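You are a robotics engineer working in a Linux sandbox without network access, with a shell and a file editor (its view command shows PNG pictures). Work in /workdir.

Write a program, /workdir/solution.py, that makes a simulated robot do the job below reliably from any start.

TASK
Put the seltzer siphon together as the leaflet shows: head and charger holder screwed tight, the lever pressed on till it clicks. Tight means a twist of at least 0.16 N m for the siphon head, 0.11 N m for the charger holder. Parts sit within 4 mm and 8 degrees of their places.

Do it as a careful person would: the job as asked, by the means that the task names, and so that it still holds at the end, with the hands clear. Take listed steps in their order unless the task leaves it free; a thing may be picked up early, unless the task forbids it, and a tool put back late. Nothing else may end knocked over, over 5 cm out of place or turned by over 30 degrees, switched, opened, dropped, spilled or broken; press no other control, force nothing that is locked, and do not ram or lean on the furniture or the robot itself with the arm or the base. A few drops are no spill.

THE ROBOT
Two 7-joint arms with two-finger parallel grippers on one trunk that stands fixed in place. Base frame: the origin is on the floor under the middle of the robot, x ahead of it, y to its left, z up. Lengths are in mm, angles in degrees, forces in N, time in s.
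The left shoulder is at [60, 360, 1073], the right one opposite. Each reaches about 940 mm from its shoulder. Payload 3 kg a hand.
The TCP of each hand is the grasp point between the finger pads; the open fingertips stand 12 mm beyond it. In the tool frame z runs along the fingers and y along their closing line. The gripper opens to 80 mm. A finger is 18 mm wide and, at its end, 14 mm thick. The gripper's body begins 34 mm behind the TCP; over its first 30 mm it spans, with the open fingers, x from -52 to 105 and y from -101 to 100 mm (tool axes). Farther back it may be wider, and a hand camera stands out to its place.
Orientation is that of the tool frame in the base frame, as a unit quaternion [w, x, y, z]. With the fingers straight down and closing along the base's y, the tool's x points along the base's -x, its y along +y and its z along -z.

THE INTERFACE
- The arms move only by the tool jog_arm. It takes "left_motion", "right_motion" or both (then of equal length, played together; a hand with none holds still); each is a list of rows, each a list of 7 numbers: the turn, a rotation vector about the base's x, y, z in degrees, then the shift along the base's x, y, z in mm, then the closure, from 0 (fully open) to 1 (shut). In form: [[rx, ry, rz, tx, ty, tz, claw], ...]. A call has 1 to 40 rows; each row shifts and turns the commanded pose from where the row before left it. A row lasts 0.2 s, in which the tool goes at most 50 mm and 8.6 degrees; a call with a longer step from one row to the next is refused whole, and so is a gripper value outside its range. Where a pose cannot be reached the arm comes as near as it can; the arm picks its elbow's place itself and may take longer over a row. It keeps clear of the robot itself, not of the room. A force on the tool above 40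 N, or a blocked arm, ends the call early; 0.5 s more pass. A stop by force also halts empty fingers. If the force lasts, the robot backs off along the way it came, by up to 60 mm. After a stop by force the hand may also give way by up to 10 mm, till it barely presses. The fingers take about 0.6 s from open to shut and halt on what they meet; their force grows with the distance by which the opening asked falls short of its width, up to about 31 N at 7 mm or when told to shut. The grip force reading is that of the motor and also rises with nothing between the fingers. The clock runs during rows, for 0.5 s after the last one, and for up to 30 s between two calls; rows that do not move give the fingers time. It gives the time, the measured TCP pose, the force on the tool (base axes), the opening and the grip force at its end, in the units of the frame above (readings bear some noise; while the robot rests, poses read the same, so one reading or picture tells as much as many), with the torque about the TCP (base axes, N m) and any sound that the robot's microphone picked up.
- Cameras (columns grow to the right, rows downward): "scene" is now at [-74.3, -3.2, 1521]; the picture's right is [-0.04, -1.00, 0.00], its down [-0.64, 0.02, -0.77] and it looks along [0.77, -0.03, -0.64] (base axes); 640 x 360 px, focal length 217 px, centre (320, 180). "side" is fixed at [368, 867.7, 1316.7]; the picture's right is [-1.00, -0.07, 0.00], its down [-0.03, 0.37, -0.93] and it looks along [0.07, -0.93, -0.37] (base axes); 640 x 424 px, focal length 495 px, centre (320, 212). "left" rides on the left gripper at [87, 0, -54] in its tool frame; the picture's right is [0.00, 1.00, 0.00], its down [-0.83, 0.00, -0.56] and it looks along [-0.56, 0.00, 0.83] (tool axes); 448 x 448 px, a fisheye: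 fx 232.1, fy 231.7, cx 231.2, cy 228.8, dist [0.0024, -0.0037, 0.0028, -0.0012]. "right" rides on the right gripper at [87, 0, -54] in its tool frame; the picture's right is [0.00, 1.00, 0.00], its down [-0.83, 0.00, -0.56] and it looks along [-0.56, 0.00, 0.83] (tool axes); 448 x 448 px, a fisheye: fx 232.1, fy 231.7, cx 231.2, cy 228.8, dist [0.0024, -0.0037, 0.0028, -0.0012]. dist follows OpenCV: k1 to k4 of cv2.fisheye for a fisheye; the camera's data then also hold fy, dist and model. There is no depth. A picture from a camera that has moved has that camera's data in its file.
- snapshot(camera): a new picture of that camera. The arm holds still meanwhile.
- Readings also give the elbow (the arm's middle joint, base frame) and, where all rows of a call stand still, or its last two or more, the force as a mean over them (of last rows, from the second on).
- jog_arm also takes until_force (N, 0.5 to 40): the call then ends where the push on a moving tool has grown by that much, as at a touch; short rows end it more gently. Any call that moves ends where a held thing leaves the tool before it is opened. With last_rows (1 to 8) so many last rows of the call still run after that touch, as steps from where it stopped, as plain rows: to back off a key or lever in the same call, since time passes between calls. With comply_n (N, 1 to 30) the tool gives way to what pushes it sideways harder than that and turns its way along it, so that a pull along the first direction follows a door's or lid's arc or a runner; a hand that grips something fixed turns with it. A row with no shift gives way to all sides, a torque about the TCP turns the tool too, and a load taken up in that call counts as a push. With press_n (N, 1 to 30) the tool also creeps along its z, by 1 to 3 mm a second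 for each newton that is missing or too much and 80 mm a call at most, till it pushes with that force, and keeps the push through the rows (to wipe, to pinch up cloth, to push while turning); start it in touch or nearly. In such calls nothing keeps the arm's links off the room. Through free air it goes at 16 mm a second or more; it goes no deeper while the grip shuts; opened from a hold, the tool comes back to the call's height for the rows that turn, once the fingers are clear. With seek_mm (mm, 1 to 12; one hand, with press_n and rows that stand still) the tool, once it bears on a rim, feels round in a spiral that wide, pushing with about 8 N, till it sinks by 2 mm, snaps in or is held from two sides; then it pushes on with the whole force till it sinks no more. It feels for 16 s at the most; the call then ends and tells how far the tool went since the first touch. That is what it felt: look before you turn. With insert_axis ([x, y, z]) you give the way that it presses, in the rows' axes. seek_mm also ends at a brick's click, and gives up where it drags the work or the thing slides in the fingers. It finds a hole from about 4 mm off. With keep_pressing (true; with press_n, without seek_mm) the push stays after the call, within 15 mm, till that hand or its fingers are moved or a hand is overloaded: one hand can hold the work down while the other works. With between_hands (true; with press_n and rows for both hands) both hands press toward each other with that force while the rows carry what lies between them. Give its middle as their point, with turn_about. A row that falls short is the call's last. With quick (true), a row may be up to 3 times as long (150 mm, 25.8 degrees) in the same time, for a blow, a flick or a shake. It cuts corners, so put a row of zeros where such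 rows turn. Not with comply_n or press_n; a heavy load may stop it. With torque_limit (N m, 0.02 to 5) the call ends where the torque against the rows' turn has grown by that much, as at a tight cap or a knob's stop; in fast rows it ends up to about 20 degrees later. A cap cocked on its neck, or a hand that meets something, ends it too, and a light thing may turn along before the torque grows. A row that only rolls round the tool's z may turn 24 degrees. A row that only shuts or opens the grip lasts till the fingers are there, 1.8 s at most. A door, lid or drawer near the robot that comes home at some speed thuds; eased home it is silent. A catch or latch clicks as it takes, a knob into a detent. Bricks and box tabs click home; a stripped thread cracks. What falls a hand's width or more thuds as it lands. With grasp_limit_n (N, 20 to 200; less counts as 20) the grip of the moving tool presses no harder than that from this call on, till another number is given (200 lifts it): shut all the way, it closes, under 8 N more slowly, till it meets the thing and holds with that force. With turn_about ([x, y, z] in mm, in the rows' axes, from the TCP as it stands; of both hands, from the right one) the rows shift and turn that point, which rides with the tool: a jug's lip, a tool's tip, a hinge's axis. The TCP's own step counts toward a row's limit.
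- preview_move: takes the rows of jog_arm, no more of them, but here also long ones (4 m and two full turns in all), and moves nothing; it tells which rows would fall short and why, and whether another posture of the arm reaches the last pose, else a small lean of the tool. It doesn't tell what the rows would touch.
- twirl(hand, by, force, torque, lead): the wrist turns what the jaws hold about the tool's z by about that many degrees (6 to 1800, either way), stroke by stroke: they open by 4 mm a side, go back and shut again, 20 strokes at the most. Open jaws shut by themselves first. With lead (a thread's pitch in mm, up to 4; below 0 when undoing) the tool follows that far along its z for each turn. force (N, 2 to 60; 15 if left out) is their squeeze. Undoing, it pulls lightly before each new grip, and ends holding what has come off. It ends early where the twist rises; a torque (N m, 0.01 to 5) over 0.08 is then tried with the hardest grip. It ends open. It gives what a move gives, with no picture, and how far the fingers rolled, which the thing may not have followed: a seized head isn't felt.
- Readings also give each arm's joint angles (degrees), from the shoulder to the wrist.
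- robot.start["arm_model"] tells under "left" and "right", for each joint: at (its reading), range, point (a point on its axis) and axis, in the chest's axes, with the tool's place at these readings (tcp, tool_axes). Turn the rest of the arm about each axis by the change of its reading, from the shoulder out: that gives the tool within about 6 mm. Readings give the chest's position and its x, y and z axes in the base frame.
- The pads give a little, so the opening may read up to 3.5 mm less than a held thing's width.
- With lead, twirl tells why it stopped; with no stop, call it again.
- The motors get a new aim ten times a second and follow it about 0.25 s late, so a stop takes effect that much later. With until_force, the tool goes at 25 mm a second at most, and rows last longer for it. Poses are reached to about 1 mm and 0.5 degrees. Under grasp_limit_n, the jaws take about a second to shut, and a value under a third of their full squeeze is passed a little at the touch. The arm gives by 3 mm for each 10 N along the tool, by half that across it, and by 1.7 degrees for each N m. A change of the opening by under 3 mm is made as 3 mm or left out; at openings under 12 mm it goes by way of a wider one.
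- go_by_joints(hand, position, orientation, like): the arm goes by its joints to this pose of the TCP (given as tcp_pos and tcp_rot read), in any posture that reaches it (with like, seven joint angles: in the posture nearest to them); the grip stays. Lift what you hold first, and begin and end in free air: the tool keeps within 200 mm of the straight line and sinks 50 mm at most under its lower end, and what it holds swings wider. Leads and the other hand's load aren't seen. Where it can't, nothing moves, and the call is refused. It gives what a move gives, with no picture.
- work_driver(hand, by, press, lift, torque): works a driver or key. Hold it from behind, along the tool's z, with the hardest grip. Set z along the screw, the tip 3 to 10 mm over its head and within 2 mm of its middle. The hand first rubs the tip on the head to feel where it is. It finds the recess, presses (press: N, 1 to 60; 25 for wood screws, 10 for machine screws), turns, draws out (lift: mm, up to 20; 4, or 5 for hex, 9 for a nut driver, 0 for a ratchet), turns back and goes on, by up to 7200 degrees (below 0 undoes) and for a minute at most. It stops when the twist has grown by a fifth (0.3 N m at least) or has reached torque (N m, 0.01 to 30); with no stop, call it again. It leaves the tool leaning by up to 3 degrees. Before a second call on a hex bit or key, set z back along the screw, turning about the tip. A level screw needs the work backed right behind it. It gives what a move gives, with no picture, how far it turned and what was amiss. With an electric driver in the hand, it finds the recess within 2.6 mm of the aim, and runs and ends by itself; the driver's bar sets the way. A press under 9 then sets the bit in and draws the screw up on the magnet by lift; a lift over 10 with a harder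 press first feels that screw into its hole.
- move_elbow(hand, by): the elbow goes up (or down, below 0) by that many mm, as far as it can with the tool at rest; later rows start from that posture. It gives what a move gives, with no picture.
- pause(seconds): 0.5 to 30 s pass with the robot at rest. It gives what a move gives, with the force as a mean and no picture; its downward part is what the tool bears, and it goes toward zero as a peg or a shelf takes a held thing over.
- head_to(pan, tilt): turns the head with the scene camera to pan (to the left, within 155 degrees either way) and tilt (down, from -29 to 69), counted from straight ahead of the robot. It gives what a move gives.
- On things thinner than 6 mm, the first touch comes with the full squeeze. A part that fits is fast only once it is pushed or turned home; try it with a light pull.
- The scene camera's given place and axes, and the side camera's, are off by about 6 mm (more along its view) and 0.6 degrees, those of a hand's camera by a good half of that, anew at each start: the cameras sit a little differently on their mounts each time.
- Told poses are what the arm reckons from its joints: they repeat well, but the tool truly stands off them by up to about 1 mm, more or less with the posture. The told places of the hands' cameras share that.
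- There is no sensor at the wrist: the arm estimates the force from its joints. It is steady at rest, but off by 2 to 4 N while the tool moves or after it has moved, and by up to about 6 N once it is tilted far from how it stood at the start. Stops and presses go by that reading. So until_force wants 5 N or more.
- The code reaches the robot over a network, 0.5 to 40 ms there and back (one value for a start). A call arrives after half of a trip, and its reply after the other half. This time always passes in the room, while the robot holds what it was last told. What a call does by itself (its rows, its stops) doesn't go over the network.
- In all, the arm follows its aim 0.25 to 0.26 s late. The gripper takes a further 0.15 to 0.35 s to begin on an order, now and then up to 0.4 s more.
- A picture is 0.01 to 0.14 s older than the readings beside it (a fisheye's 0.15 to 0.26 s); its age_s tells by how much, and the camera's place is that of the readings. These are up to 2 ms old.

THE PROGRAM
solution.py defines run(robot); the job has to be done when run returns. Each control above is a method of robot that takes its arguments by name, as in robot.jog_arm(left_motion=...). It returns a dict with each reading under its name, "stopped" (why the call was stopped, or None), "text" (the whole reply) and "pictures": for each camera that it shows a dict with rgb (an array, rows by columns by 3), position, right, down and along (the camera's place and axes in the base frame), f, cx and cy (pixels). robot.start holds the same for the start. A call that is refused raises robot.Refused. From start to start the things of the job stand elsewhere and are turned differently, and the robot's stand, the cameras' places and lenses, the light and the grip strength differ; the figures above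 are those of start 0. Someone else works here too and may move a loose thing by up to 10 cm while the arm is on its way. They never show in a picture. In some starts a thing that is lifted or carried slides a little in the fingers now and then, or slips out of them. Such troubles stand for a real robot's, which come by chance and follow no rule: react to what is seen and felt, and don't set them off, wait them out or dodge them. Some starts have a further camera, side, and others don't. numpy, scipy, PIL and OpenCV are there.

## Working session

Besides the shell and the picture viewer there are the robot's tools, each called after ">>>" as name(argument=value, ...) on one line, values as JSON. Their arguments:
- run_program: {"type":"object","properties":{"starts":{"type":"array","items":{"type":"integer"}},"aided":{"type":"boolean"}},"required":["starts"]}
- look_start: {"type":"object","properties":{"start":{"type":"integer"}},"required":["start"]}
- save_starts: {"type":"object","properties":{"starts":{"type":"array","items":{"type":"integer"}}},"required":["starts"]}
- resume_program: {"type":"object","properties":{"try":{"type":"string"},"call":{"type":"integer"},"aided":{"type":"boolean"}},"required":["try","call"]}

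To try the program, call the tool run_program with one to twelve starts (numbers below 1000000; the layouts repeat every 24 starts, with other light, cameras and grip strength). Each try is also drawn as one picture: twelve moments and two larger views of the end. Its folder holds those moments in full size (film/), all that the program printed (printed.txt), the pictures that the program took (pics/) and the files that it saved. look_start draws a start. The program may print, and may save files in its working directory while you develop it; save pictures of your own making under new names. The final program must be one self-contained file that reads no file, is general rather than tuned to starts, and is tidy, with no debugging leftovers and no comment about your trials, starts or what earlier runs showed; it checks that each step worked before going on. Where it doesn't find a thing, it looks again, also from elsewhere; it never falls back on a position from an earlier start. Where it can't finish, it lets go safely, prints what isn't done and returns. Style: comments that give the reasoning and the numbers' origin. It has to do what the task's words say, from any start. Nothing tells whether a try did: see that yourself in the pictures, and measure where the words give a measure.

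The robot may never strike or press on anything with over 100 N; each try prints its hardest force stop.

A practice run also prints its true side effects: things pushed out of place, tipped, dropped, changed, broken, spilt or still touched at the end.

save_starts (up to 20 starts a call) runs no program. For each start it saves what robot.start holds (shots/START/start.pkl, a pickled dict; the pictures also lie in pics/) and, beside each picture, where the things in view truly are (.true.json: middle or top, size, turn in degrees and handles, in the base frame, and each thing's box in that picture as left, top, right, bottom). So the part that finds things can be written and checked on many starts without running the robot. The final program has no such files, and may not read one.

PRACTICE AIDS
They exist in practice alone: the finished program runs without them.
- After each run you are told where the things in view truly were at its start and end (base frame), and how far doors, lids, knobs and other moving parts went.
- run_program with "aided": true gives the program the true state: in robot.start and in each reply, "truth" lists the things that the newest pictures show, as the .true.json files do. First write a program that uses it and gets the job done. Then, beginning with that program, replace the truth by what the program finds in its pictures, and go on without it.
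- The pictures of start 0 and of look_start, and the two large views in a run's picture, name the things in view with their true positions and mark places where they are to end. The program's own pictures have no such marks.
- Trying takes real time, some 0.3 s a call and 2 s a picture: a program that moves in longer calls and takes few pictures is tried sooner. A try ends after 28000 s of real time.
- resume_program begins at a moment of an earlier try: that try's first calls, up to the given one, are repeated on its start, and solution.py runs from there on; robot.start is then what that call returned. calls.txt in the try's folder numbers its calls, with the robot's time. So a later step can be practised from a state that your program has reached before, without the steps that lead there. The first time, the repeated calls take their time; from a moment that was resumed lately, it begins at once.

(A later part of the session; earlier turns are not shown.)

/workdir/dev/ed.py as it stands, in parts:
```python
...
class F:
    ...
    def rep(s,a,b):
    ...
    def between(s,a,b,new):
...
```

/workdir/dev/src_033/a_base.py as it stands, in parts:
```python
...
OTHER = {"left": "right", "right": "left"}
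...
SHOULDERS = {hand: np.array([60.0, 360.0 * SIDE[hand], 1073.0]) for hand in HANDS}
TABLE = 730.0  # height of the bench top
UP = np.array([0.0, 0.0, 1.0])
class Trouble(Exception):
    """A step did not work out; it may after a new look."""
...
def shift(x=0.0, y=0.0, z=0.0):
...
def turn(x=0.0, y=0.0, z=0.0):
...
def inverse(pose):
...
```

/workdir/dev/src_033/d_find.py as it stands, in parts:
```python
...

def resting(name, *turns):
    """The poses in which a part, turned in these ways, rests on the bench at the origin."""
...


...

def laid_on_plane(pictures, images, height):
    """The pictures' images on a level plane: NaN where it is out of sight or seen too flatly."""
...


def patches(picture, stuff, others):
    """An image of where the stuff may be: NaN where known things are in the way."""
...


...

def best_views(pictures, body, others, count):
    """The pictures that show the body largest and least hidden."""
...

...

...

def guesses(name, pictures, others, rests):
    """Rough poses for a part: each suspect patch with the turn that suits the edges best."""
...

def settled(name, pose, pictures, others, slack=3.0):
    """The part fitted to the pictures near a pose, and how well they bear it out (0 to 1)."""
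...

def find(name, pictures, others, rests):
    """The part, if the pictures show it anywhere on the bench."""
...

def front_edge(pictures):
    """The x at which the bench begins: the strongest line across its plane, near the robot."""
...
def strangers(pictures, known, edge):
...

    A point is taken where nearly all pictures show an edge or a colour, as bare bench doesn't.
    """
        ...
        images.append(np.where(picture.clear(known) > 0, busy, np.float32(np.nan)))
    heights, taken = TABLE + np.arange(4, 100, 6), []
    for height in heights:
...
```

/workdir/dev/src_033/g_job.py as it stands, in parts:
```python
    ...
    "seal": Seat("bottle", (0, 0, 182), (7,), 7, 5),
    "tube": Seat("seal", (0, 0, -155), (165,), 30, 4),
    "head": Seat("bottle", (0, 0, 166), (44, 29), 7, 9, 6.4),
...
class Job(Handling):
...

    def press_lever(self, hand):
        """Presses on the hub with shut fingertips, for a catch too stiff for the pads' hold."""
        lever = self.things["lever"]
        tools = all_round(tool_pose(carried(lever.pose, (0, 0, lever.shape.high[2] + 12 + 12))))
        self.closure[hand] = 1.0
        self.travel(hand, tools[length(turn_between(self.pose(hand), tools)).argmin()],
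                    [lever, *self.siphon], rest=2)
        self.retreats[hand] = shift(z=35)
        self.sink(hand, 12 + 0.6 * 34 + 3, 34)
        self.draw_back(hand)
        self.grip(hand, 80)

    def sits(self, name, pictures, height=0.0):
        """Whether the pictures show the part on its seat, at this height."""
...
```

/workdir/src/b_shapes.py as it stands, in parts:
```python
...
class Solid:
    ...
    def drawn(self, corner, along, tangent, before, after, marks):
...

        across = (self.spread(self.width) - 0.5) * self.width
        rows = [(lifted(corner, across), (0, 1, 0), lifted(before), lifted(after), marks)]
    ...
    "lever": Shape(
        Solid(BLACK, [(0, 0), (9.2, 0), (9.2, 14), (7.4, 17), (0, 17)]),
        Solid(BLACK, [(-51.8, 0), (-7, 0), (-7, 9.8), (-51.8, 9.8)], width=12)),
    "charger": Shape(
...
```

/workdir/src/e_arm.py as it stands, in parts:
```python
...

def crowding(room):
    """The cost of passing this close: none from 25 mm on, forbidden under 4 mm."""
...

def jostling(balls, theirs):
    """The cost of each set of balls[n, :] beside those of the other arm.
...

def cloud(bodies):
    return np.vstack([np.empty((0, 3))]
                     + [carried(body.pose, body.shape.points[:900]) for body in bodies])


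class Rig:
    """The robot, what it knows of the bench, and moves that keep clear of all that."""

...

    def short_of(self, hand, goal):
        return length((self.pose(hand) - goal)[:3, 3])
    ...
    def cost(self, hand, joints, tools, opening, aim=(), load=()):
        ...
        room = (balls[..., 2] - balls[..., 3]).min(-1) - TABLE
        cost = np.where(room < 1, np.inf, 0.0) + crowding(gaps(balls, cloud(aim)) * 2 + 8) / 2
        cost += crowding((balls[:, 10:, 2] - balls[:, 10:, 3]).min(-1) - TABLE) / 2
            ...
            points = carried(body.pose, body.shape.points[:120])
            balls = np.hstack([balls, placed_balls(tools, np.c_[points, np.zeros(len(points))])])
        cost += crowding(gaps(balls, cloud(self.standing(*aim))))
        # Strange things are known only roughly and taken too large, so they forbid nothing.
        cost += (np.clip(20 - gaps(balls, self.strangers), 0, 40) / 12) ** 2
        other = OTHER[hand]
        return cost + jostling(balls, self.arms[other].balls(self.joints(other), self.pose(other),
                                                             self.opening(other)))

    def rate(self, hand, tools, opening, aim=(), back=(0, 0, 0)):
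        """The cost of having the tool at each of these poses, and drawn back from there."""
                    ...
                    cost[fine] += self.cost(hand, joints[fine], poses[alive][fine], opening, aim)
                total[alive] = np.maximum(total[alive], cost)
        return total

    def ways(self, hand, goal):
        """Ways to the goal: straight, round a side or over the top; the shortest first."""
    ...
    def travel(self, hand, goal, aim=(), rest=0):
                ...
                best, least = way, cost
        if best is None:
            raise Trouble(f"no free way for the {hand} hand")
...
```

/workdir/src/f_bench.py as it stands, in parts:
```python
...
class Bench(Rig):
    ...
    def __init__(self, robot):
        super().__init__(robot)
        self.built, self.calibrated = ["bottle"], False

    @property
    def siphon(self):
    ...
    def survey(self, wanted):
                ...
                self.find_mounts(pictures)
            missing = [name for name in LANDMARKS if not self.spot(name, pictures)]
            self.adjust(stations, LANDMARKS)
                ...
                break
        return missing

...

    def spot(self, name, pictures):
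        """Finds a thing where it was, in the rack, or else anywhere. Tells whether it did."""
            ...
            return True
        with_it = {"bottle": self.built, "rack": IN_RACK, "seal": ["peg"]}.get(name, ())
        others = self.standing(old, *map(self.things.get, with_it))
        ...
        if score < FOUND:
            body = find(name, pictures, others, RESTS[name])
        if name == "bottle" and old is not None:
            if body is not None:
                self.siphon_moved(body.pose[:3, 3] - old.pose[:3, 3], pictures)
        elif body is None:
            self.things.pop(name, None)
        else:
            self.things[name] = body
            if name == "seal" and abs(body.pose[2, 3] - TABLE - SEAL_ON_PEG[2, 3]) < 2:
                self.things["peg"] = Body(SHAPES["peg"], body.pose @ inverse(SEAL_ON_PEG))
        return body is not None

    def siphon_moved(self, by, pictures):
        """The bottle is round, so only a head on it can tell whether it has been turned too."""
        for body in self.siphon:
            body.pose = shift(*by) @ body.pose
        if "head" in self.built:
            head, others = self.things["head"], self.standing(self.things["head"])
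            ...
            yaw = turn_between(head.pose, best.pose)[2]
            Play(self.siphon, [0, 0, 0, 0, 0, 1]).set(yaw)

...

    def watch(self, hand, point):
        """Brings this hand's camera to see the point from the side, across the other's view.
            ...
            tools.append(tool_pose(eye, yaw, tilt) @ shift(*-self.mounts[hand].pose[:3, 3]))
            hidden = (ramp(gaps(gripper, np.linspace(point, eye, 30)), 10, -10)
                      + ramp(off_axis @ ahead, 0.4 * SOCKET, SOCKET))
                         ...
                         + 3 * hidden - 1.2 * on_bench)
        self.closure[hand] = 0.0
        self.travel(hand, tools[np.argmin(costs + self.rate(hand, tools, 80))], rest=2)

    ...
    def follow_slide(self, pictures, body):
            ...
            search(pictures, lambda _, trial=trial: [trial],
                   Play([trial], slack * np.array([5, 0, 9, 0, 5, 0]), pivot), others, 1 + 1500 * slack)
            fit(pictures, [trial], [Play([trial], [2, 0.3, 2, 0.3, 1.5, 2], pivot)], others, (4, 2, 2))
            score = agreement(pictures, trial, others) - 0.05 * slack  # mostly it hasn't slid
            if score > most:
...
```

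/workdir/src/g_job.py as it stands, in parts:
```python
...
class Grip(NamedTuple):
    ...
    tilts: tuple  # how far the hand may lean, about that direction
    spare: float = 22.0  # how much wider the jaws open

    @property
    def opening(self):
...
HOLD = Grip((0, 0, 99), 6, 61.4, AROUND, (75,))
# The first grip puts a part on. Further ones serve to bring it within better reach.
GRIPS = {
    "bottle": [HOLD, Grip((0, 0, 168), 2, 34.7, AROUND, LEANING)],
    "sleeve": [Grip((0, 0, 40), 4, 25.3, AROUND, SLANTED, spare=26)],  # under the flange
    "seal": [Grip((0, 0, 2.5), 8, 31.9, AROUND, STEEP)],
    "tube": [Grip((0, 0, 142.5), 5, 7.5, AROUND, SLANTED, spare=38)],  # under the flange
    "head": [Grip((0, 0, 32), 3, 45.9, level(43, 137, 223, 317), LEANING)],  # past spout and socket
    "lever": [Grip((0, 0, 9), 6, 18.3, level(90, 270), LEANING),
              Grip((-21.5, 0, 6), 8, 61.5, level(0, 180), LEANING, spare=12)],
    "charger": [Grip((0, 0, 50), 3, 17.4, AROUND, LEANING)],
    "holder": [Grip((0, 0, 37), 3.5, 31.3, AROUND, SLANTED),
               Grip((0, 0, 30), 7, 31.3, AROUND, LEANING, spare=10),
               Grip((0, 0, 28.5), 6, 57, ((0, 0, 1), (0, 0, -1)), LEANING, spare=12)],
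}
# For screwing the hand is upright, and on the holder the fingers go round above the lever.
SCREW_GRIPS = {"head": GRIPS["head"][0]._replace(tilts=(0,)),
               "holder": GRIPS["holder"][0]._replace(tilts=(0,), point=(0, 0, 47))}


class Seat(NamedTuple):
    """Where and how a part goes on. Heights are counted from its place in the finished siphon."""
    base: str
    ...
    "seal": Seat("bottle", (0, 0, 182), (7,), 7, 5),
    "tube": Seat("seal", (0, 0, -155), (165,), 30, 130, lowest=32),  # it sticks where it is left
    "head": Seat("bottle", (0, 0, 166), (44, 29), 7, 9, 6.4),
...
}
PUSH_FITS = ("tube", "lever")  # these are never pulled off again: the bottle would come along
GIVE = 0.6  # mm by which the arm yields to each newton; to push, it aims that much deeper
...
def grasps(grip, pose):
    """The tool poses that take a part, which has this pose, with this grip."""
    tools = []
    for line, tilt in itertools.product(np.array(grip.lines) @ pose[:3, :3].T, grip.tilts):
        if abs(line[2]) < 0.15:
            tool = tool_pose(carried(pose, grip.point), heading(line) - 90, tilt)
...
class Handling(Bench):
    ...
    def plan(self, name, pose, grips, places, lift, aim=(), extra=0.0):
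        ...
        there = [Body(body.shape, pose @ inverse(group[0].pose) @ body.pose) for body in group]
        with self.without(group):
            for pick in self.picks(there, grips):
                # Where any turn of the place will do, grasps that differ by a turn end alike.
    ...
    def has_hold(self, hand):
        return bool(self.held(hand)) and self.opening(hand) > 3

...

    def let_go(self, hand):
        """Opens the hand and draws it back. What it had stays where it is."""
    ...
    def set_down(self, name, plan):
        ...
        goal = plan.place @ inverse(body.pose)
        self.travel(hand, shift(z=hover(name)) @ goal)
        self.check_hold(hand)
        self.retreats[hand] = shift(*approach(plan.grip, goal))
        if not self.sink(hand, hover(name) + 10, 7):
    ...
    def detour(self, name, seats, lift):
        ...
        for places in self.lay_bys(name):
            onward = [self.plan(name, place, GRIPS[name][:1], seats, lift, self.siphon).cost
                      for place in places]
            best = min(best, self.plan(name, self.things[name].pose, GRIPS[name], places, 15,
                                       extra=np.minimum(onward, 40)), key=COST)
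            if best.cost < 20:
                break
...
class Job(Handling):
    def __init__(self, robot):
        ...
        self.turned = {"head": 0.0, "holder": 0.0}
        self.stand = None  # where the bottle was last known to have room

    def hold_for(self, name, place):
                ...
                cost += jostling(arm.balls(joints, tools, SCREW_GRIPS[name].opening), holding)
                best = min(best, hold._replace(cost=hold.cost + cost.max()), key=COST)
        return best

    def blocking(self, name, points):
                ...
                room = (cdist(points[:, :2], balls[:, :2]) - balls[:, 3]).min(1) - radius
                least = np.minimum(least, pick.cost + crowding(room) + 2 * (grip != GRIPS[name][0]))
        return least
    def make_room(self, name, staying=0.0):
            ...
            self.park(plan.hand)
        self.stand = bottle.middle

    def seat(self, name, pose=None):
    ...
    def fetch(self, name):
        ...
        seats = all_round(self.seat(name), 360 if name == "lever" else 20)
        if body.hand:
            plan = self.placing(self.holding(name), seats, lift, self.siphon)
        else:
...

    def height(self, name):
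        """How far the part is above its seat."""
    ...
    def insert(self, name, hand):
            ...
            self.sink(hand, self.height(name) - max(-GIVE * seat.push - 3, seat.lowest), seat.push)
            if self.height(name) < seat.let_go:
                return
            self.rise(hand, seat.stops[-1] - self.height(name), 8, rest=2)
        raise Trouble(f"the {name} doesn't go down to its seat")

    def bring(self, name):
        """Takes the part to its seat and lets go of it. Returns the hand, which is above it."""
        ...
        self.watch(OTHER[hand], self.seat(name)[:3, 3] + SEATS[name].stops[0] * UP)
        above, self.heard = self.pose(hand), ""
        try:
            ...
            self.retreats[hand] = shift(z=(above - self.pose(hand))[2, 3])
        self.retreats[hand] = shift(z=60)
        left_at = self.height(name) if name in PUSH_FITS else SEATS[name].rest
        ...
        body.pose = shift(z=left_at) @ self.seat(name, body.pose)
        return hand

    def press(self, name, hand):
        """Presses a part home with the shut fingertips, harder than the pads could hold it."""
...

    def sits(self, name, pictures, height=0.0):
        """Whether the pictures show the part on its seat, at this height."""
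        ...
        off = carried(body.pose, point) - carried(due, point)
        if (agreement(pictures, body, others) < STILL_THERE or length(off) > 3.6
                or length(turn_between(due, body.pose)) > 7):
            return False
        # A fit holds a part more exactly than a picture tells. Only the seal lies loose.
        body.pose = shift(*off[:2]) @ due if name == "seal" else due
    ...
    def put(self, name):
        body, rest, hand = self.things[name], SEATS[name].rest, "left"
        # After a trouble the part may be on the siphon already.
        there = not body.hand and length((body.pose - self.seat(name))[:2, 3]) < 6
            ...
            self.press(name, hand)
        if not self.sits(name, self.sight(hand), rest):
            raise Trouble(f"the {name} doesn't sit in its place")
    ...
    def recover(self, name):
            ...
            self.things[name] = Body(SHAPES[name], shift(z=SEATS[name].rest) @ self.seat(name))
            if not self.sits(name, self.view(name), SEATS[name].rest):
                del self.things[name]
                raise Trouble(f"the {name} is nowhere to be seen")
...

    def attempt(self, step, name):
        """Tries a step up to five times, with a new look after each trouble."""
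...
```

View /workdir/dev/v.png

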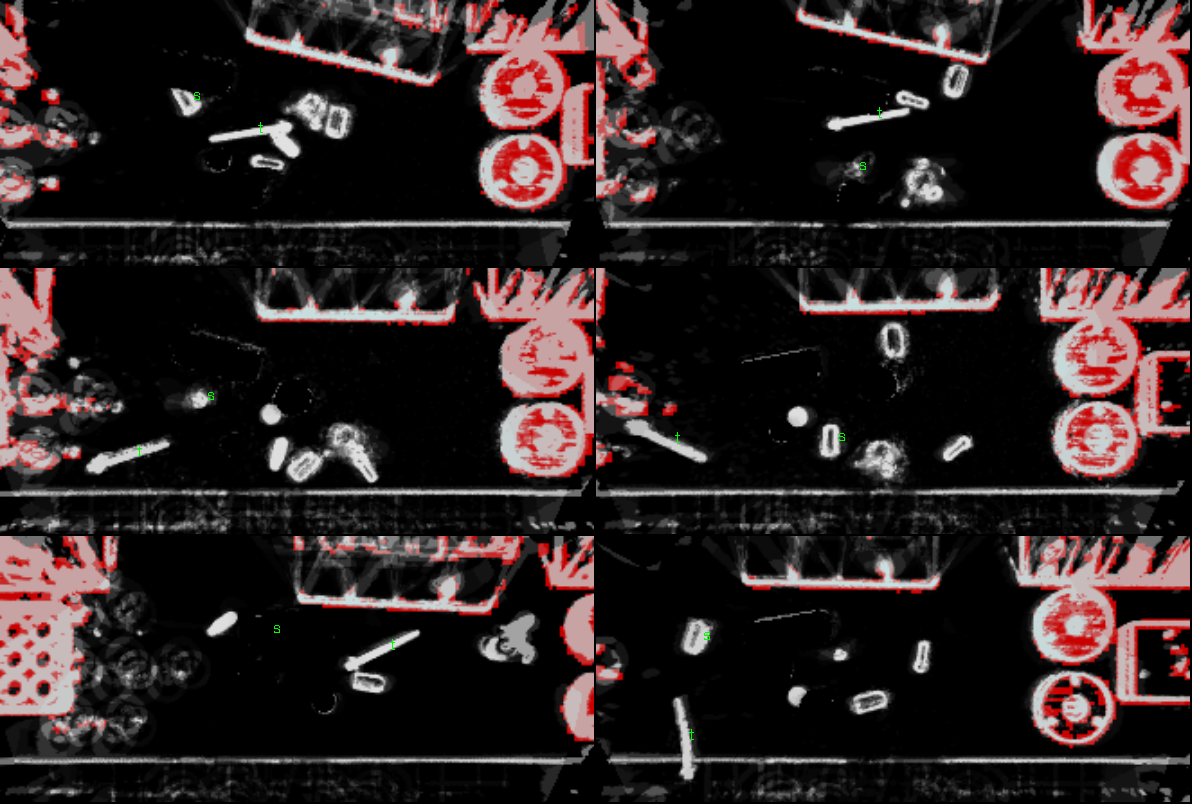

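```bash
cd /workdir; cat > /tmp/e.py <<'EOF'
import sys; sys.path.insert(0,'/workdir/dev')
from ed import F
with F('src/b_shapes.py') as f:
    f.rep('[(0, 0), (9.2, 0), (9.2, 14), (7.4, 17), (0, 17)]','[(0, 0), (9.5, 0), (9.5, 13), (7.4, 16.8), (0, 16.8)]')
    f.rep('[(-51.8, 0), (-7, 0), (-7, 9.8), (-51.8, 9.8)], width=12)','[(-51, 0.8), (-7, 0.8), (-7, 10.2), (-51, 10.2)], width=12.2)')
with F('src/d_find.py') as f:
    f.between('def resting(','def laid_on_plane','''def resting(name, tilt=0.0, side=0.0):
    """The pose of a thing on the bench at the origin, leaning toward this side of its own."""
    way = turn(y=tilt) @ turn(z=-side)
    return shift(z=TABLE - carried(way, SHAPES[name].points)[:, 2].min()) @ way


# The ways in which things come to rest: the faces of their convex hulls that lie under their
# middles of weight. The head can lie on any two of spout, socket, pin and skirt.
RESTS = {name: [resting(name, *way) for way in ways] for name, ways in {
    "bottle": [(0, 0)], "rack": [(0, 0)], "seal": [(0, 0)], "tube": [(86.6, 0)], "charger": [(90, 0)],
    "sleeve": [(0, 0), (86.1, 0), (180, 0)], "holder": [(90, 0), (0, 0), (180, 0)],
    "head": [(0, 0), (45, 50), (92, 165), (98, -71), (131, -61), (151, 25)],
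    "lever": [(0, 0), (96, 94), (96, -94), (171, 180)]}.items()}
SEAL_ON_PEG = shift(z=20)
IN_RACK = {"tube": [shift(z=6)], "sleeve": [shift(-55, 0, 20), shift(55, 0, 20)]}
SET_UP = {"seal": [SEAL_ON_PEG @ resting("seal")], "charger": [resting("charger")]}

# What gives each thing away: its stuff, and the middle and radius of the patch made of it.
SIGNS = {"bottle": (BLUE, (0, 0, 80), 31), "rack": (WOOD, (0, 0, 30), 40),
         "seal": (RED, (0, 0, 3), 15), "head": (BRASS, (0, SOCKET, 36), 11),
         "holder": (BLACK, (0, 0, 28), 18), "charger": (BRASS, (0, 0, 38), 9),
         "lever": (BLACK, (-18, 0, 6), 12), "sleeve": (GREY, (0, 0, 32), 18),
         "tube": (GREY, (0, 0, 100), 9)}


''')
    f.between('def patches(','def best_views(','''def busy(picture):
    """An image of where the picture shows an edge or a colour, as bare bench doesn't."""
    image = length(np.concatenate(picture.slope(0.7), -1)) > 0.16
    image |= likeness(cv2.GaussianBlur(picture.tones, (0, 0), 1), GREY) < 0.7
    return cv2.dilate(image.astype(np.float32), np.ones((3, 3)))


def patches(picture, stuff, others):
    """An image of where the stuff may be: NaN where known things are in the way."""
    like = busy(picture) if stuff == GREY else likeness(picture.tones, stuff)
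    if stuff == BLACK:
        # It counts where it stands out from what is around, which a shadow doesn't.
        light = cv2.GaussianBlur(picture.tones[..., 0], (0, 0), 1) + 0.02
        around = cv2.morphologyEx(light, cv2.MORPH_CLOSE,
                                  cv2.getStructuringElement(cv2.MORPH_ELLIPSE, (35, 35)))
        like = like * ramp(np.log(around / light), 0.2, 0.45)
    return np.where(picture.clear(others) > 0, like, np.nan).astype(np.float32)


def suspects(pictures, images, height, radius, longest, taken):
    """The middles of patches on which the images agree at this height, the best one first.

    Left out are long rims, and what lies over or under one of the points that are taken.
    """
    layers, plane = laid_on_plane(pictures, images, height), bench_plane(height)
    like = (np.nansum(layers, 0) / (np.isfinite(layers).sum(0) + 0.5)) ** 2
    like *= KDTree(taken[:, :2]).query(plane[..., :2], distance_upper_bound=8)[0] > 7
    size = radius / STEP
    patch = ndimage.gaussian_filter(like, 0.6 * size) - ndimage.gaussian_filter(like, 2 * size)
    while patch.max() > 0.03:
        blobs = ndimage.label(patch > 0.4 * patch.max())[0]
        blob = blobs == blobs.flat[patch.argmax()]
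        if np.ptp(plane[blob], axis=0).max() < longest:
            yield np.average(plane[blob], 0, patch[blob])
        patch[ndimage.binary_dilation(blob, iterations=round(size))] = 0


''')
    f.between('def guesses(','def settled(','''def guesses(name, rest, point, pictures, others):
    """Rough poses for a part that has its patch at this point: the turns that suit the edges."""
    pivot, centred = shift(*point), shift(*-carried(rest, SIGNS[name][1])) @ rest
    views = best_views(pictures, Body(SHAPES[name], pivot @ centred), others, 2)
    slack, tries = 0.3 * np.ptp(carried(rest, SHAPES[name].points)[:, 0]) + 3, []
    for yaw in [0] if is_round(name, rest) else range(0, 360, 20):
        body = Body(SHAPES[name], pivot @ turn(z=yaw) @ centred)
        for share in (1, 0.3):
            play = Play([body], share * np.array([slack, 8, 0, 0, 0, 11]), body.pose @ inverse(centred))
            score = search(views, lambda _, body=body: [body], play, count=int(30 * share * slack))
        tries.append((score, body.pose))
    # The ends of a long part look much alike, so the runners-up get their chance.
    return [pose for _, pose in sorted(tries, key=lambda each: -each[0])[:4]]


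''')
    f.between('def find(','def front_edge(','''def find(name, rests, pictures, others, clutter):
    """The part, if the pictures show it anywhere on the bench in one of these ways to rest."""
    stuff, sign, radius = SIGNS[name]
    images = [patches(picture, stuff, others) for picture in pictures]
    # A grey part shows only by its edges, so it is sought where the bench was bare.
    taken = np.vstack([cloud(others), clutter]) if stuff == GREY else cloud(others)
    longest = length(SHAPES[name].high - SHAPES[name].low) + 30
    points = [suspects(pictures, images, carried(rest, sign)[2], radius, longest, taken)
              for rest in rests]
    best, most = None, FOUND
    for _ in range(6):
        for rest, point in zip(rests, [next(each, None) for each in points]):
            for pose in () if point is None else guesses(name, rest, point, pictures, others):
                body, score = settled(name, pose, pictures, others)
                if score > most:
                    best, most = body, score
        if most > SURE:
            break
    return best


''')
    f.between('''    A point is taken where nearly''','''    heights, taken =''','''    A point is taken where nearly all pictures are busy.
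    """
    images = [patches(picture, GREY, known) for picture in pictures]
''')
with F('src/e_arm.py') as f:
    f.between('def crowding(','def jostling(','''BARRED = 200.0  # what costs more than this isn't done


def crowding(room):
    """The cost of passing this close: none from 25 mm on, barred under 4 mm."""
    return (np.maximum(25 - room, 0) / 10) ** 2 + 2 * BARRED * np.maximum(4.5 - room, 0)


''')
    f.between('def cloud(','class Rig:','')
    f.rep('''cost = np.where(room < 1, np.inf, 0.0) + crowding''','''cost = 2 * BARRED * (room < 1) + crowding''')
    f.rep('''            balls = np.hstack([balls, placed_balls(tools, np.c_[points, np.zeros(len(points))])])
''','''            points = placed_balls(tools, np.c_[points, np.zeros(len(points))])
            cost += 2 * BARRED * (points[..., 2].min(-1) < TABLE + 4)
            balls = np.hstack([balls, points])
''')
    f.rep('''                total[alive] = np.maximum(total[alive], cost)
''','''                total[alive] = np.maximum(total[alive], np.where(cost < BARRED, cost, np.inf))
''')
    f.between('''    def ways(self''','''        if best is None:''','''    def routes(self, hand, goal):
        """Lists of spots that lead to the goal: straight, round a side or over the top."""
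        first, last = spots_of([self.pose(hand), goal], hand)
        aside = np.r_[unit(np.cross(last[:3] - first[:3], UP)), 0, 0, 0]
        yield first, last
        for by in (-140, -70, 70, 140):
            yield first, (first + last) / 2 + by * aside, last
        for lift, inward, swing in itertools.product(range(0, 330, 45), (0, 0.12), (1, 0.4)):
            corners = np.array([first, last]) * [1, 1, 1, 1, swing, swing]
            corners[:, :3] += inward * (SHOULDERS[hand] - corners[:, :3])
            corners[:, 2] = max(first[2], last[2]) + lift
            if corners[0, 2] < 1220 or not lift:
                yield first, *corners, last
        # A load may also keep low till it is beside a high goal, and rise only there.
        if self.held(hand) and last[2] > first[2] + 90:
            for lift, away, yaw in itertools.product((0, 45), (70, 115, 160), range(0, 360, 45)):
                corners = np.array([first, [*last[:4], *first[4:]], last])
                corners[1:, :3] += np.outer((away, 0.7 * away), turn(z=yaw)[:3, 0])
                corners[:2, 2] = first[2] + lift
                yield first, *corners[0 if lift else 1:], last

    def hazard(self, way, load):
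        """The cost of carrying along this way. What falls far or near the edge may get lost."""
        if not load:
            return 0.0
        points = placed_balls(way, np.c_[cloud(load)[:60], np.zeros(60)])
        high = ramp(points[..., 2].min(1) - TABLE, 10, 130)
        inside = points[..., 0].mean(1) - self.edge
        return (high * (1 + ramp(inside, 150, 30)) + ramp(inside, 70, 10)).sum() / 4

    def travel(self, hand, goal, aim=(), rest=0, step=40.0):
        """To the goal through free air, by the cheapest of the routes."""
        arm, load, best, least = self.arms[hand], self.held(hand), None, BARRED
        opening = max(self.opening(hand), 80 * (1 - self.closure[hand]))
        ways = [way_through(route, step) for route in self.routes(hand, goal)]
        costs = [len(way) / 12 + self.hazard(way, load) for way in ways]
        for cost, way in sorted(zip(costs, ways), key=operator.itemgetter(0)):
            if cost > least:
                break
            fine = way_through(spots_of([self.pose(hand)] * 2 + [*way], hand), 21, 5)
            track, strain = arm.follow(self.joints(hand), fine[:, None])
            cost += strain[0]
            if cost < least:
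                crowded = self.cost(hand, track[:len(fine), 0], fine, opening, aim, load)
                # Close quarters at the ends can't be helped, and from a barred state it may get out.
                unavoidable = np.maximum(np.minimum.accumulate(crowded), min(crowded[[0, -1]].max(), 9))
                cost += (crowded - unavoidable).max()
            if cost < least:
                best, least = way, cost
''')
with F('src/b_shapes.py') as f:
    f.s=f.s.rstrip('\n')+'''


def cloud(bodies):
    return np.vstack([np.empty((0, 3))]
                     + [carried(body.pose, body.shape.points[:900]) for body in bodies])
'''
with F('src/f_bench.py') as f:
    f.rep('''        self.built, self.calibrated = ["bottle"], False
''','''        self.built, self.calibrated = ["bottle"], False
        self.clutter = np.empty((0, 3))  # the strangers' feet, from before any part could stray
''')
    f.between('''            missing = [name for name in LANDMARKS if''','''        return missing''','''            whole = len(stations) == 4  # one hand alone doesn't see all of the bench
            missing = [name for name in LANDMARKS if not self.spot(name, pictures, whole)]
            self.adjust(stations, LANDMARKS)
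            missing += [name for name in LOOSE if not self.spot(name, pictures, whole)]
            self.calibrated = True
            if whole:
                self.edge = front_edge(pictures)
                self.strangers = strangers(pictures, self.standing(), self.edge)
            if not (missing or len(self.clutter)):
                self.clutter = self.strangers[self.strangers[:, 2] < TABLE + 30]
            if not set(missing) & {"bottle", *wanted}:
                break
''')
    f.between('''    def spot(self''','''        with_it =''','''    def on_siphon(self, name):
        """Whether a part is known to be up on the bottle, rightly seated or not."""
        body = self.things.get(name)
        if name == "bottle" or body not in self.standing() or "bottle" not in self.things:
            return False
        top = carried(body.pose, body.shape.top) - self.things["bottle"].pose[:3, 3]
        return length(top[:2]) < 50 and top[2] > 170

    def spot(self, name, pictures, forget):
        """Finds a thing where it was, in the rack, or else anywhere. Tells whether it did."""
        old = self.things.get(name)
        if name in self.built[1:] or self.on_siphon(name) or old is not None and old.hand:
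            return True
''')
    f.rep('''{"bottle": self.built, "rack"''','''{"bottle": filter(self.on_siphon, self.things), "rack"''')
    f.rep('''            body = find(name, pictures, others, RESTS[name])
''','''            rests = SET_UP.get(name, []) + RESTS[name]  # the first is how it is laid out
            body = find(name, rests if self.calibrated else rests[:1], pictures, others, self.clutter)
''')
    f.rep('''        elif body is None:
            self.things.pop(name, None)
        else:
            self.things[name] = body
''','''        elif body is not None:
            self.things[name] = body
''')
    f.rep('''        return body is not None
''','''        elif forget:
            self.things.pop(name, None)
        return body is not None
''')
    f.rep('''        for body in self.siphon:
            body.pose = shift(*by) @ body.pose
''','''        bodies = [self.things[name] for name in ("bottle", *filter(self.on_siphon, self.things))]
        for body in bodies:
            body.pose = shift(*by) @ body.pose
''')
    f.rep('''Play(self.siphon, [0, 0, 0, 0, 0, 1]).set(yaw)''','''Play(bodies, [0, 0, 0, 0, 0, 1]).set(yaw)''')
    f.between('''    def watch(self''','''        across =''','''    def watch(self, hand, point, drop=0.0):
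        """Brings this hand's camera to see the point from the side, across the other's view.

        It leaves room for the other hand to come down by drop.
        """
        theirs = self.pose(OTHER[hand])
''')
    f.rep('''np.linspace(point, eye, 30)), 10, -10)''','''np.linspace(point, eye, 30)), 12, -6)''')
    f.rep('''        self.closure[hand] = 0.0
        self.travel(hand, tools[np.argmin(costs + self.rate(hand, tools, 80))], rest=2)''','''        costs += jostling(placed_balls(np.array(tools), hand_balls(80)),
                          self.balls(OTHER[hand]) - (0, 0, drop, 0))
        self.closure[hand] = 0.0
        self.travel(hand, tools[np.argmin(costs + self.rate(hand, tools, 80))], rest=2)''')
    f.rep('''        costs += jostling(''','''        costs = costs + jostling(''')
    f.rep('''slack * np.array([5, 0, 9, 0, 5, 0]), pivot), others, 1 + 1500 * slack)''','''slack * np.array([9, 0, 14, 0, 5, 0]), pivot), others, 1 + 3000 * slack)''')
    f.rep('''- 0.05 * slack''','''- 0.07 * slack''')
with F('src/e_arm.py') as f:
    f.between('''        other = OTHER[hand]
        return cost + jostling''','''    def rate(''','''        return cost + jostling(balls, self.balls(OTHER[hand]))

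''')
    f.rep('''    def short_of(self''','''    def balls(self, hand):
        return self.arms[hand].balls(self.joints(hand), self.pose(hand), self.opening(hand))

    def short_of(self''')
with F('src/g_job.py') as f:
    f.rep('''    spare: float = 22.0  # how much wider the jaws open
''','''    spare: float = 22.0  # how much wider the jaws open
    final: bool = True  # whether it can put the part on, or only bring it within better reach
''')
    f.between('# The first grip puts a part on.','# For screwing the hand','''GRIPS = {
    "bottle": [HOLD, Grip((0, 0, 168), 2, 34.7, AROUND, LEANING)],
    "sleeve": [Grip((0, 0, 40), 4, 25.3, AROUND, SLANTED, spare=26),  # under the flange
               Grip((0, 0, 11), 5, 25.3, AROUND, SLANTED, final=False)],
    "seal": [Grip((0, 0, 2.5), 8, 31.9, AROUND, STEEP)],
    "tube": [Grip((0, 0, 171), 6, 11.2, AROUND, LEANING),  # by the stub, to push it home
             Grip((0, 0, 173.5), 6, 11.2, AROUND, SLANTED[len(LEANING):]),
             Grip((0, 0, 120), 6, 7.5, AROUND, STEEP, final=False)],
    "head": [Grip((0, 0, 32), 3, 45.9, level(43, 137, 223, 317), LEANING),  # past spout and socket
             Grip((0, 0, 8), 5, 47.8, AROUND, SLANTED + (-65,))],  # by the skirt, once it has fallen
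    "lever": [Grip((0, 0, 9), 6, 18.3, level(90, 270), LEANING),
              Grip((-21, 0, 6), 8, 61.5, level(0, 180), SLANTED, spare=12, final=False)],
    "charger": [Grip((0, 0, 50), 3, 17.4, AROUND, SLANTED)],
    "holder": [Grip((0, 0, 37), 3.5, 31.3, AROUND, SLANTED),
               Grip((0, 0, 30), 7, 31.3, AROUND, LEANING, spare=10, final=False),
               Grip((0, 0, 11), 5, 31.3, AROUND, SLANTED[len(STEEP):], final=False),
               Grip((0, 0, 28.5), 6, 57, ((0, 0, 1), (0, 0, -1)), LEANING, spare=12, final=False)],
}
FINAL_GRIPS = {name: [grip for grip in grips if grip.final] for name, grips in GRIPS.items()}
''')
    f.s=f.s.replace('GRIPS[name][:1]','FINAL_GRIPS[name]')
    f.rep('2 * (grip != GRIPS[name][0])','2 * (not grip.final)')
    f.rep('''(165,), 30, 130, lowest=32),  # it sticks where it is left''','''(165,), 30, 4),''')
    f.between('PUSH_FITS = ','GIVE =','')
    f.rep('''    tools = []
    for line, tilt in itertools.product(np.array(grip.lines) @ pose[:3, :3].T, grip.tilts):
''','''    lines, tools = np.array(grip.lines) @ pose[:3, :3].T, []
    if grip.lines is AROUND and 10 < lean(pose) < 170:
        lines = np.outer((1, -1), np.cross(pose[:3, 2], UP))
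    for line, tilt in itertools.product(lines, grip.tilts):
''')
    f.rep('''        with self.without(group):
            for pick''','''        extra = extra + length(turn_between(pose, places)) / 150  # turning it takes time
        with self.without(group):
            for pick''')
    f.rep('''        return bool(self.held(hand)) and self.opening(hand) > 3''','''        """Fingers that have lost their part are shut, or on their way there with no force."""
        return bool(self.held(hand)) and self.opening(hand) > 3 and self.now[hand + "_grip_force"] > 5''')
    f.rep('''                best = min(best, hold._replace(cost=hold.cost + cost.max()), key=COST)
''','''                if hold.cost + cost.max() < min(best.cost, BARRED):
                    best = hold._replace(cost=hold.cost + cost.max())
''')
    f.rep('''            best = min(best, self.plan(name, self.things[name].pose, GRIPS[name], places, 15,
                                       extra=np.minimum(onward, 40)), key=COST)
''','''            # Where that takes more than one move, the first is to get it nearer to upright.
            onward = np.minimum(onward, [100 + lean(place) / 5 for place in places])
            best = min(best, self.plan(name, self.things[name].pose, GRIPS[name], places, 15,
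                                       extra=onward), key=COST)
''')
    f.between('''        if body.hand:
            plan = self.placing(self.holding''','''    def height(''','''        for moves_left in (2, 1, 0):
            plan = (self.placing(self.holding(name), seats, lift, self.siphon) if body.hand else
                    self.plan(name, body.pose, FINAL_GRIPS[name], seats, lift, self.siphon))
            if body.hand or plan.cost < 12 or not moves_left:
                break
            detour = self.detour(name, seats, lift)
            if detour.cost + 3 >= plan.cost:
                break
            self.lift(name, detour)
            self.set_down(name, detour)
            self.park(detour.hand)
        if plan.cost == np.inf:
            if body.hand:
                self.put_aside(name)
            raise Trouble(f"no hand can put the {name} on")
        if not body.hand:
            self.lift(name, plan)
        self.carry(name, shift(z=lift) @ plan.place)
        return plan.hand

''')
    f.rep('''        self.travel(hand, shift(z=hover(name)) @ goal)
        self.check_hold(hand)
''','''        self.carry(name, shift(z=hover(name)) @ plan.place)
''')
    f.rep('''    def let_go(self''','''    def carry(self, name, place):
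        """Takes a thing to this place at 150 mm a second; the tall bottle goes half as fast."""
        body = self.things[name]
        self.travel(body.hand, place @ inverse(body.pose), step=15 if name == "bottle" else 30)
        self.check_hold(body.hand)

    def let_go(self''')
    f.rep('''            if self.height(name) < seat.let_go:
                return
''','''            if self.is_down(name, hand):
                return
''')
    f.between('''    def bring(self''','''        above, self.heard''','''    def is_down(self, name, hand):
        """Whether the part in the hand has got far enough to be let go."""
        body = self.things[name]
        if name != "lever" or self.clicked:
            return self.height(name) < SEATS[name].let_go
        # The pads have slipped: the catch is stiffer than their hold, or the pin has been missed.
        self.sight(hand, body)
        off = (self.pose(hand) @ body.pose - self.seat(name))[:3, 3]
        return length(off[:2]) < 2 and off[2] < 7.5  # the pin stands 9.5 mm high

    def bring(self, name):
        """Takes the part to its seat and lets go of it. Returns the hand, which is above it."""
        hand, body, stop = self.fetch(name), self.things[name], SEATS[name].stops[0]
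        self.watch(OTHER[hand], self.seat(name)[:3, 3] + stop * UP, self.height(name))
''')
    f.between('''        self.retreats[hand] = shift(z=60)''','''        return hand

    def press''','''        self.retreats[hand] = shift(*-50 * self.pose(hand)[:3, 2])
        self.let_go(hand)
        body.pose = shift(z=SEATS[name].rest) @ self.seat(name, body.pose)
''')
    f.between('''    def press(self''','''    def sits(self''','''    def press_lever(self, hand):
        """Presses on the hub with the shut fingertips, harder than the pads could hold it."""
        lever, aim = self.things["lever"], [self.things["lever"], *self.siphon]
        tools = all_round(tool_pose(carried(lever.pose, lever.shape.top + (15 + 12) * UP)))
        costs = self.rate(hand, tools, 0, aim) + length(turn_between(self.pose(hand), tools)) / 90
        self.closure[hand] = 1.0
        self.travel(hand, tools[costs.argmin()], aim, rest=2)
        self.retreats[hand] = shift(z=45)
        self.sink(hand, 15 + GIVE * 33 + 3, 33)
        self.draw_back(hand)
        self.grip(hand, 80)

''')
    f.rep('''        if (agreement(pictures, body, others) < STILL_THERE or length(off) > 3.6
                or length(turn_between(due, body.pose)) > 7):
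            return False
''','''        if agreement(pictures, body, others) < STILL_THERE:
            if name not in self.built:
                del self.things[name]
            raise Trouble(f"the {name} isn't to be seen on the siphon")
        if length(off) > 3.8 or length(turn_between(due, body.pose)) > 7:
            return False
''')
    f.between('''        # After a trouble the part may be''','''        if not self.sits(name, self.sight(hand), rest):''','''        # After a trouble the part may be there already. A lever that has clicked has to stay,
        # since a pull on it would lift the siphon.
        if not (self.on_siphon(name) and (self.sits(name, self.view(name), rest) or self.clicked)):
            self.park_both()
            hand = self.bring(name)
        if name == "lever" and not self.clicked:
            self.press_lever(hand)
''')
    f.between('''            if not self.sits(name, self.view(name), SEATS[name].rest):
                del''','''    def attempt(''','''        if self.turned is not None:
            self.make_room("bottle", staying=-6)

''')
    f.rep('''        if self.turned is not None:
            self.make_room("bottle", staying=-6)''','''        elif name != "bottle" and not self.on_siphon(name):
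            self.make_room("bottle", staying=-6)''')
    f.rep('''        self.stand = None  # where the bottle was last known to have room
''','')
    f.rep('''        self.stand = bottle.middle
''','')
EOF
python3 /tmp/e.py; python3 dev/build.py; cat > dev/t25.py <<'EOF'
# finder on the practice drops: all other parts found first (in the order of the survey)
from t22 import *
C={'head': (19, 14, 32.3), 'lever': (-21.5, 0, 8.5)}
runs=[d.split('/')[-1] for d in sorted(glob.glob('/workdir/runs/033_*'))]+['034_start110','034_start111']
for run in runs[int(sys.argv[1])::2]:
    pics,B,T,d=last_survey(run); S=loadk(run,9)[2]['strangers'].astype(float); S=S[S[:,2]<760]
    K={k:B[k] for k in ('bottle','rack','peg')}; out=[]
    for name in ('seal','head','holder','charger','lever','sleeve','tube'):
        t=time.time(); b=find(name,SET_UP.get(name,[])+RESTS[name],pics,[v for k,v in K.items() if (name,k)!=('seal','peg')],S); tr=T.get(name)
        true='%s/%s'%(int(tr['centre'][2]),tr['tilt']) if tr else 'none'
        if b is None: out.append('%s MISS(%s)'%(name[:3],true)); continue
        sc=settled(name,b.pose,pics,list(K.values()))[1]; K[name]=b
        e=length(carried(b.pose,C.get(name,(0,0,b.shape.middle[2])))-tr['centre']) if tr else 999
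        ok=e<4 and (abs(lean(b.pose)-tr['tilt'])<8 or name=='seal')
        out.append('%s %s%.2f(%s)'%(name[:3],'' if ok else 'BAD e%.0f l%.0f '%(e,lean(b.pose)),sc,true)+(' %ds'%(time.time()-t) if time.time()-t>6 else ''))
    pickle.dump({k:b.pose for k,b in K.items()},open('/tmp/found_%s.pkl'%run,'wb'))
    print(run[9:],*out,flush=True)
EOF
time dev/par.sh t25.py
```

```text
10 sea 0.98(732/0) hea BAD e2141 l92 0.48(38/91) 31s hol 1.00(746/90) cha 0.58(739/90) lev 0.94(738/0) sle 0.87(745/86) tub BAD e1554 l87 0.64(9/87)
12 sea BAD e999 l0 0.99(none) hea BAD e999 l0 0.74(none) 35s hol BAD e999 l90 0.97(none) cha BAD e999 l90 0.58(none) lev BAD e999 l0 0.91(none) sle BAD e999 l86 0.77(none) tub BAD e999 l87 0.48(none)
17 sea BAD e21 l0 0.00(752/63) hea 0.79(762/0) hol 0.98(746/90) cha BAD e352 l90 0.56(739/90) lev BAD e1086 l171 0.53(8/0) 12s sle BAD e551 l86 0.53(779/0) tub 0.85(739/87)
2 sea MISS(17/90) hea 0.69(762/0) 29s hol 0.98(746/90) cha 0.66(762/0) lev 0.90(738/0) sle 0.82(759/0) tub 0.83(739/87)
3 sea 0.91(752/0) hea 0.64(757/131) 32s hol 0.97(746/90) cha BAD e4 l90 0.66(739/90) lev 0.86(738/0) sle 0.68(759/180) tub 0.74(739/87) 6s
6 sea 0.50(751/57) hea 0.70(753/45) 32s hol 0.94(746/90) cha 0.53(739/90) lev 0.86(741/96) sle 0.82(745/86) tub MISS(835/5)
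110 sea MISS(914/0) hea BAD e30 l0 0.46(748/151) 32s hol 0.96(746/90) cha 0.86(762/0) lev 0.82(738/0) sle BAD e687 l86 0.60(882/0) tub BAD e521 l87 0.50(846/0) 6s
11 sea 0.93(752/0) hea 0.73(757/131) 32s hol 0.98(746/90) cha BAD e862 l90 0.72(739/90) lev 0.91(738/0) sle 0.77(745/86) tub BAD e797 l87 0.53(779/87) 6s
16 sea 0.99(732/180) hea 0.71(762/0) 33s hol 0.94(746/90) cha BAD e1144 l90 0.47(55/90) lev 0.92(738/0) sle 0.89(745/86) tub 0.73(739/87) 6s
18 sea 0.96(732/0) hea MISS(29/99) hol 0.95(746/90) cha 0.78(762/0) lev 0.87(738/0) sle 0.81(745/86) tub BAD e6 l87 0.65(734/90) 6s
20 sea BAD e999 l0 0.99(none) hea BAD e999 l92 0.72(none) 31s hol BAD e999 l90 0.97(none) cha BAD e999 l90 0.64(none) lev BAD e999 l0 0.89(none) sle BAD e999 l180 0.54(none) tub MISS(none)
4 sea 0.99(732/0) hea 0.67(762/0) 33s hol 0.98(746/90) cha 0.70(739/90) lev 0.93(738/0) sle 0.95(759/0) tub 0.79(739/87)
9 sea 0.95(752/0) hea 0.63(762/0) 32s hol 0.95(746/90) cha 0.56(739/90) lev 0.87(738/0) sle 0.83(744/86) tub 0.79(739/87)
111 sea MISS(914/0) hea 0.65(753/45) 32s hol 0.95(746/90) cha 0.85(762/0) lev 0.91(738/0) sle BAD e466 l86 0.46(882/0) tub BAD e680 l87 0.47(846/0) 6s
real	5m34.981s
user	10m43.352s
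sys	0m0.925s
```

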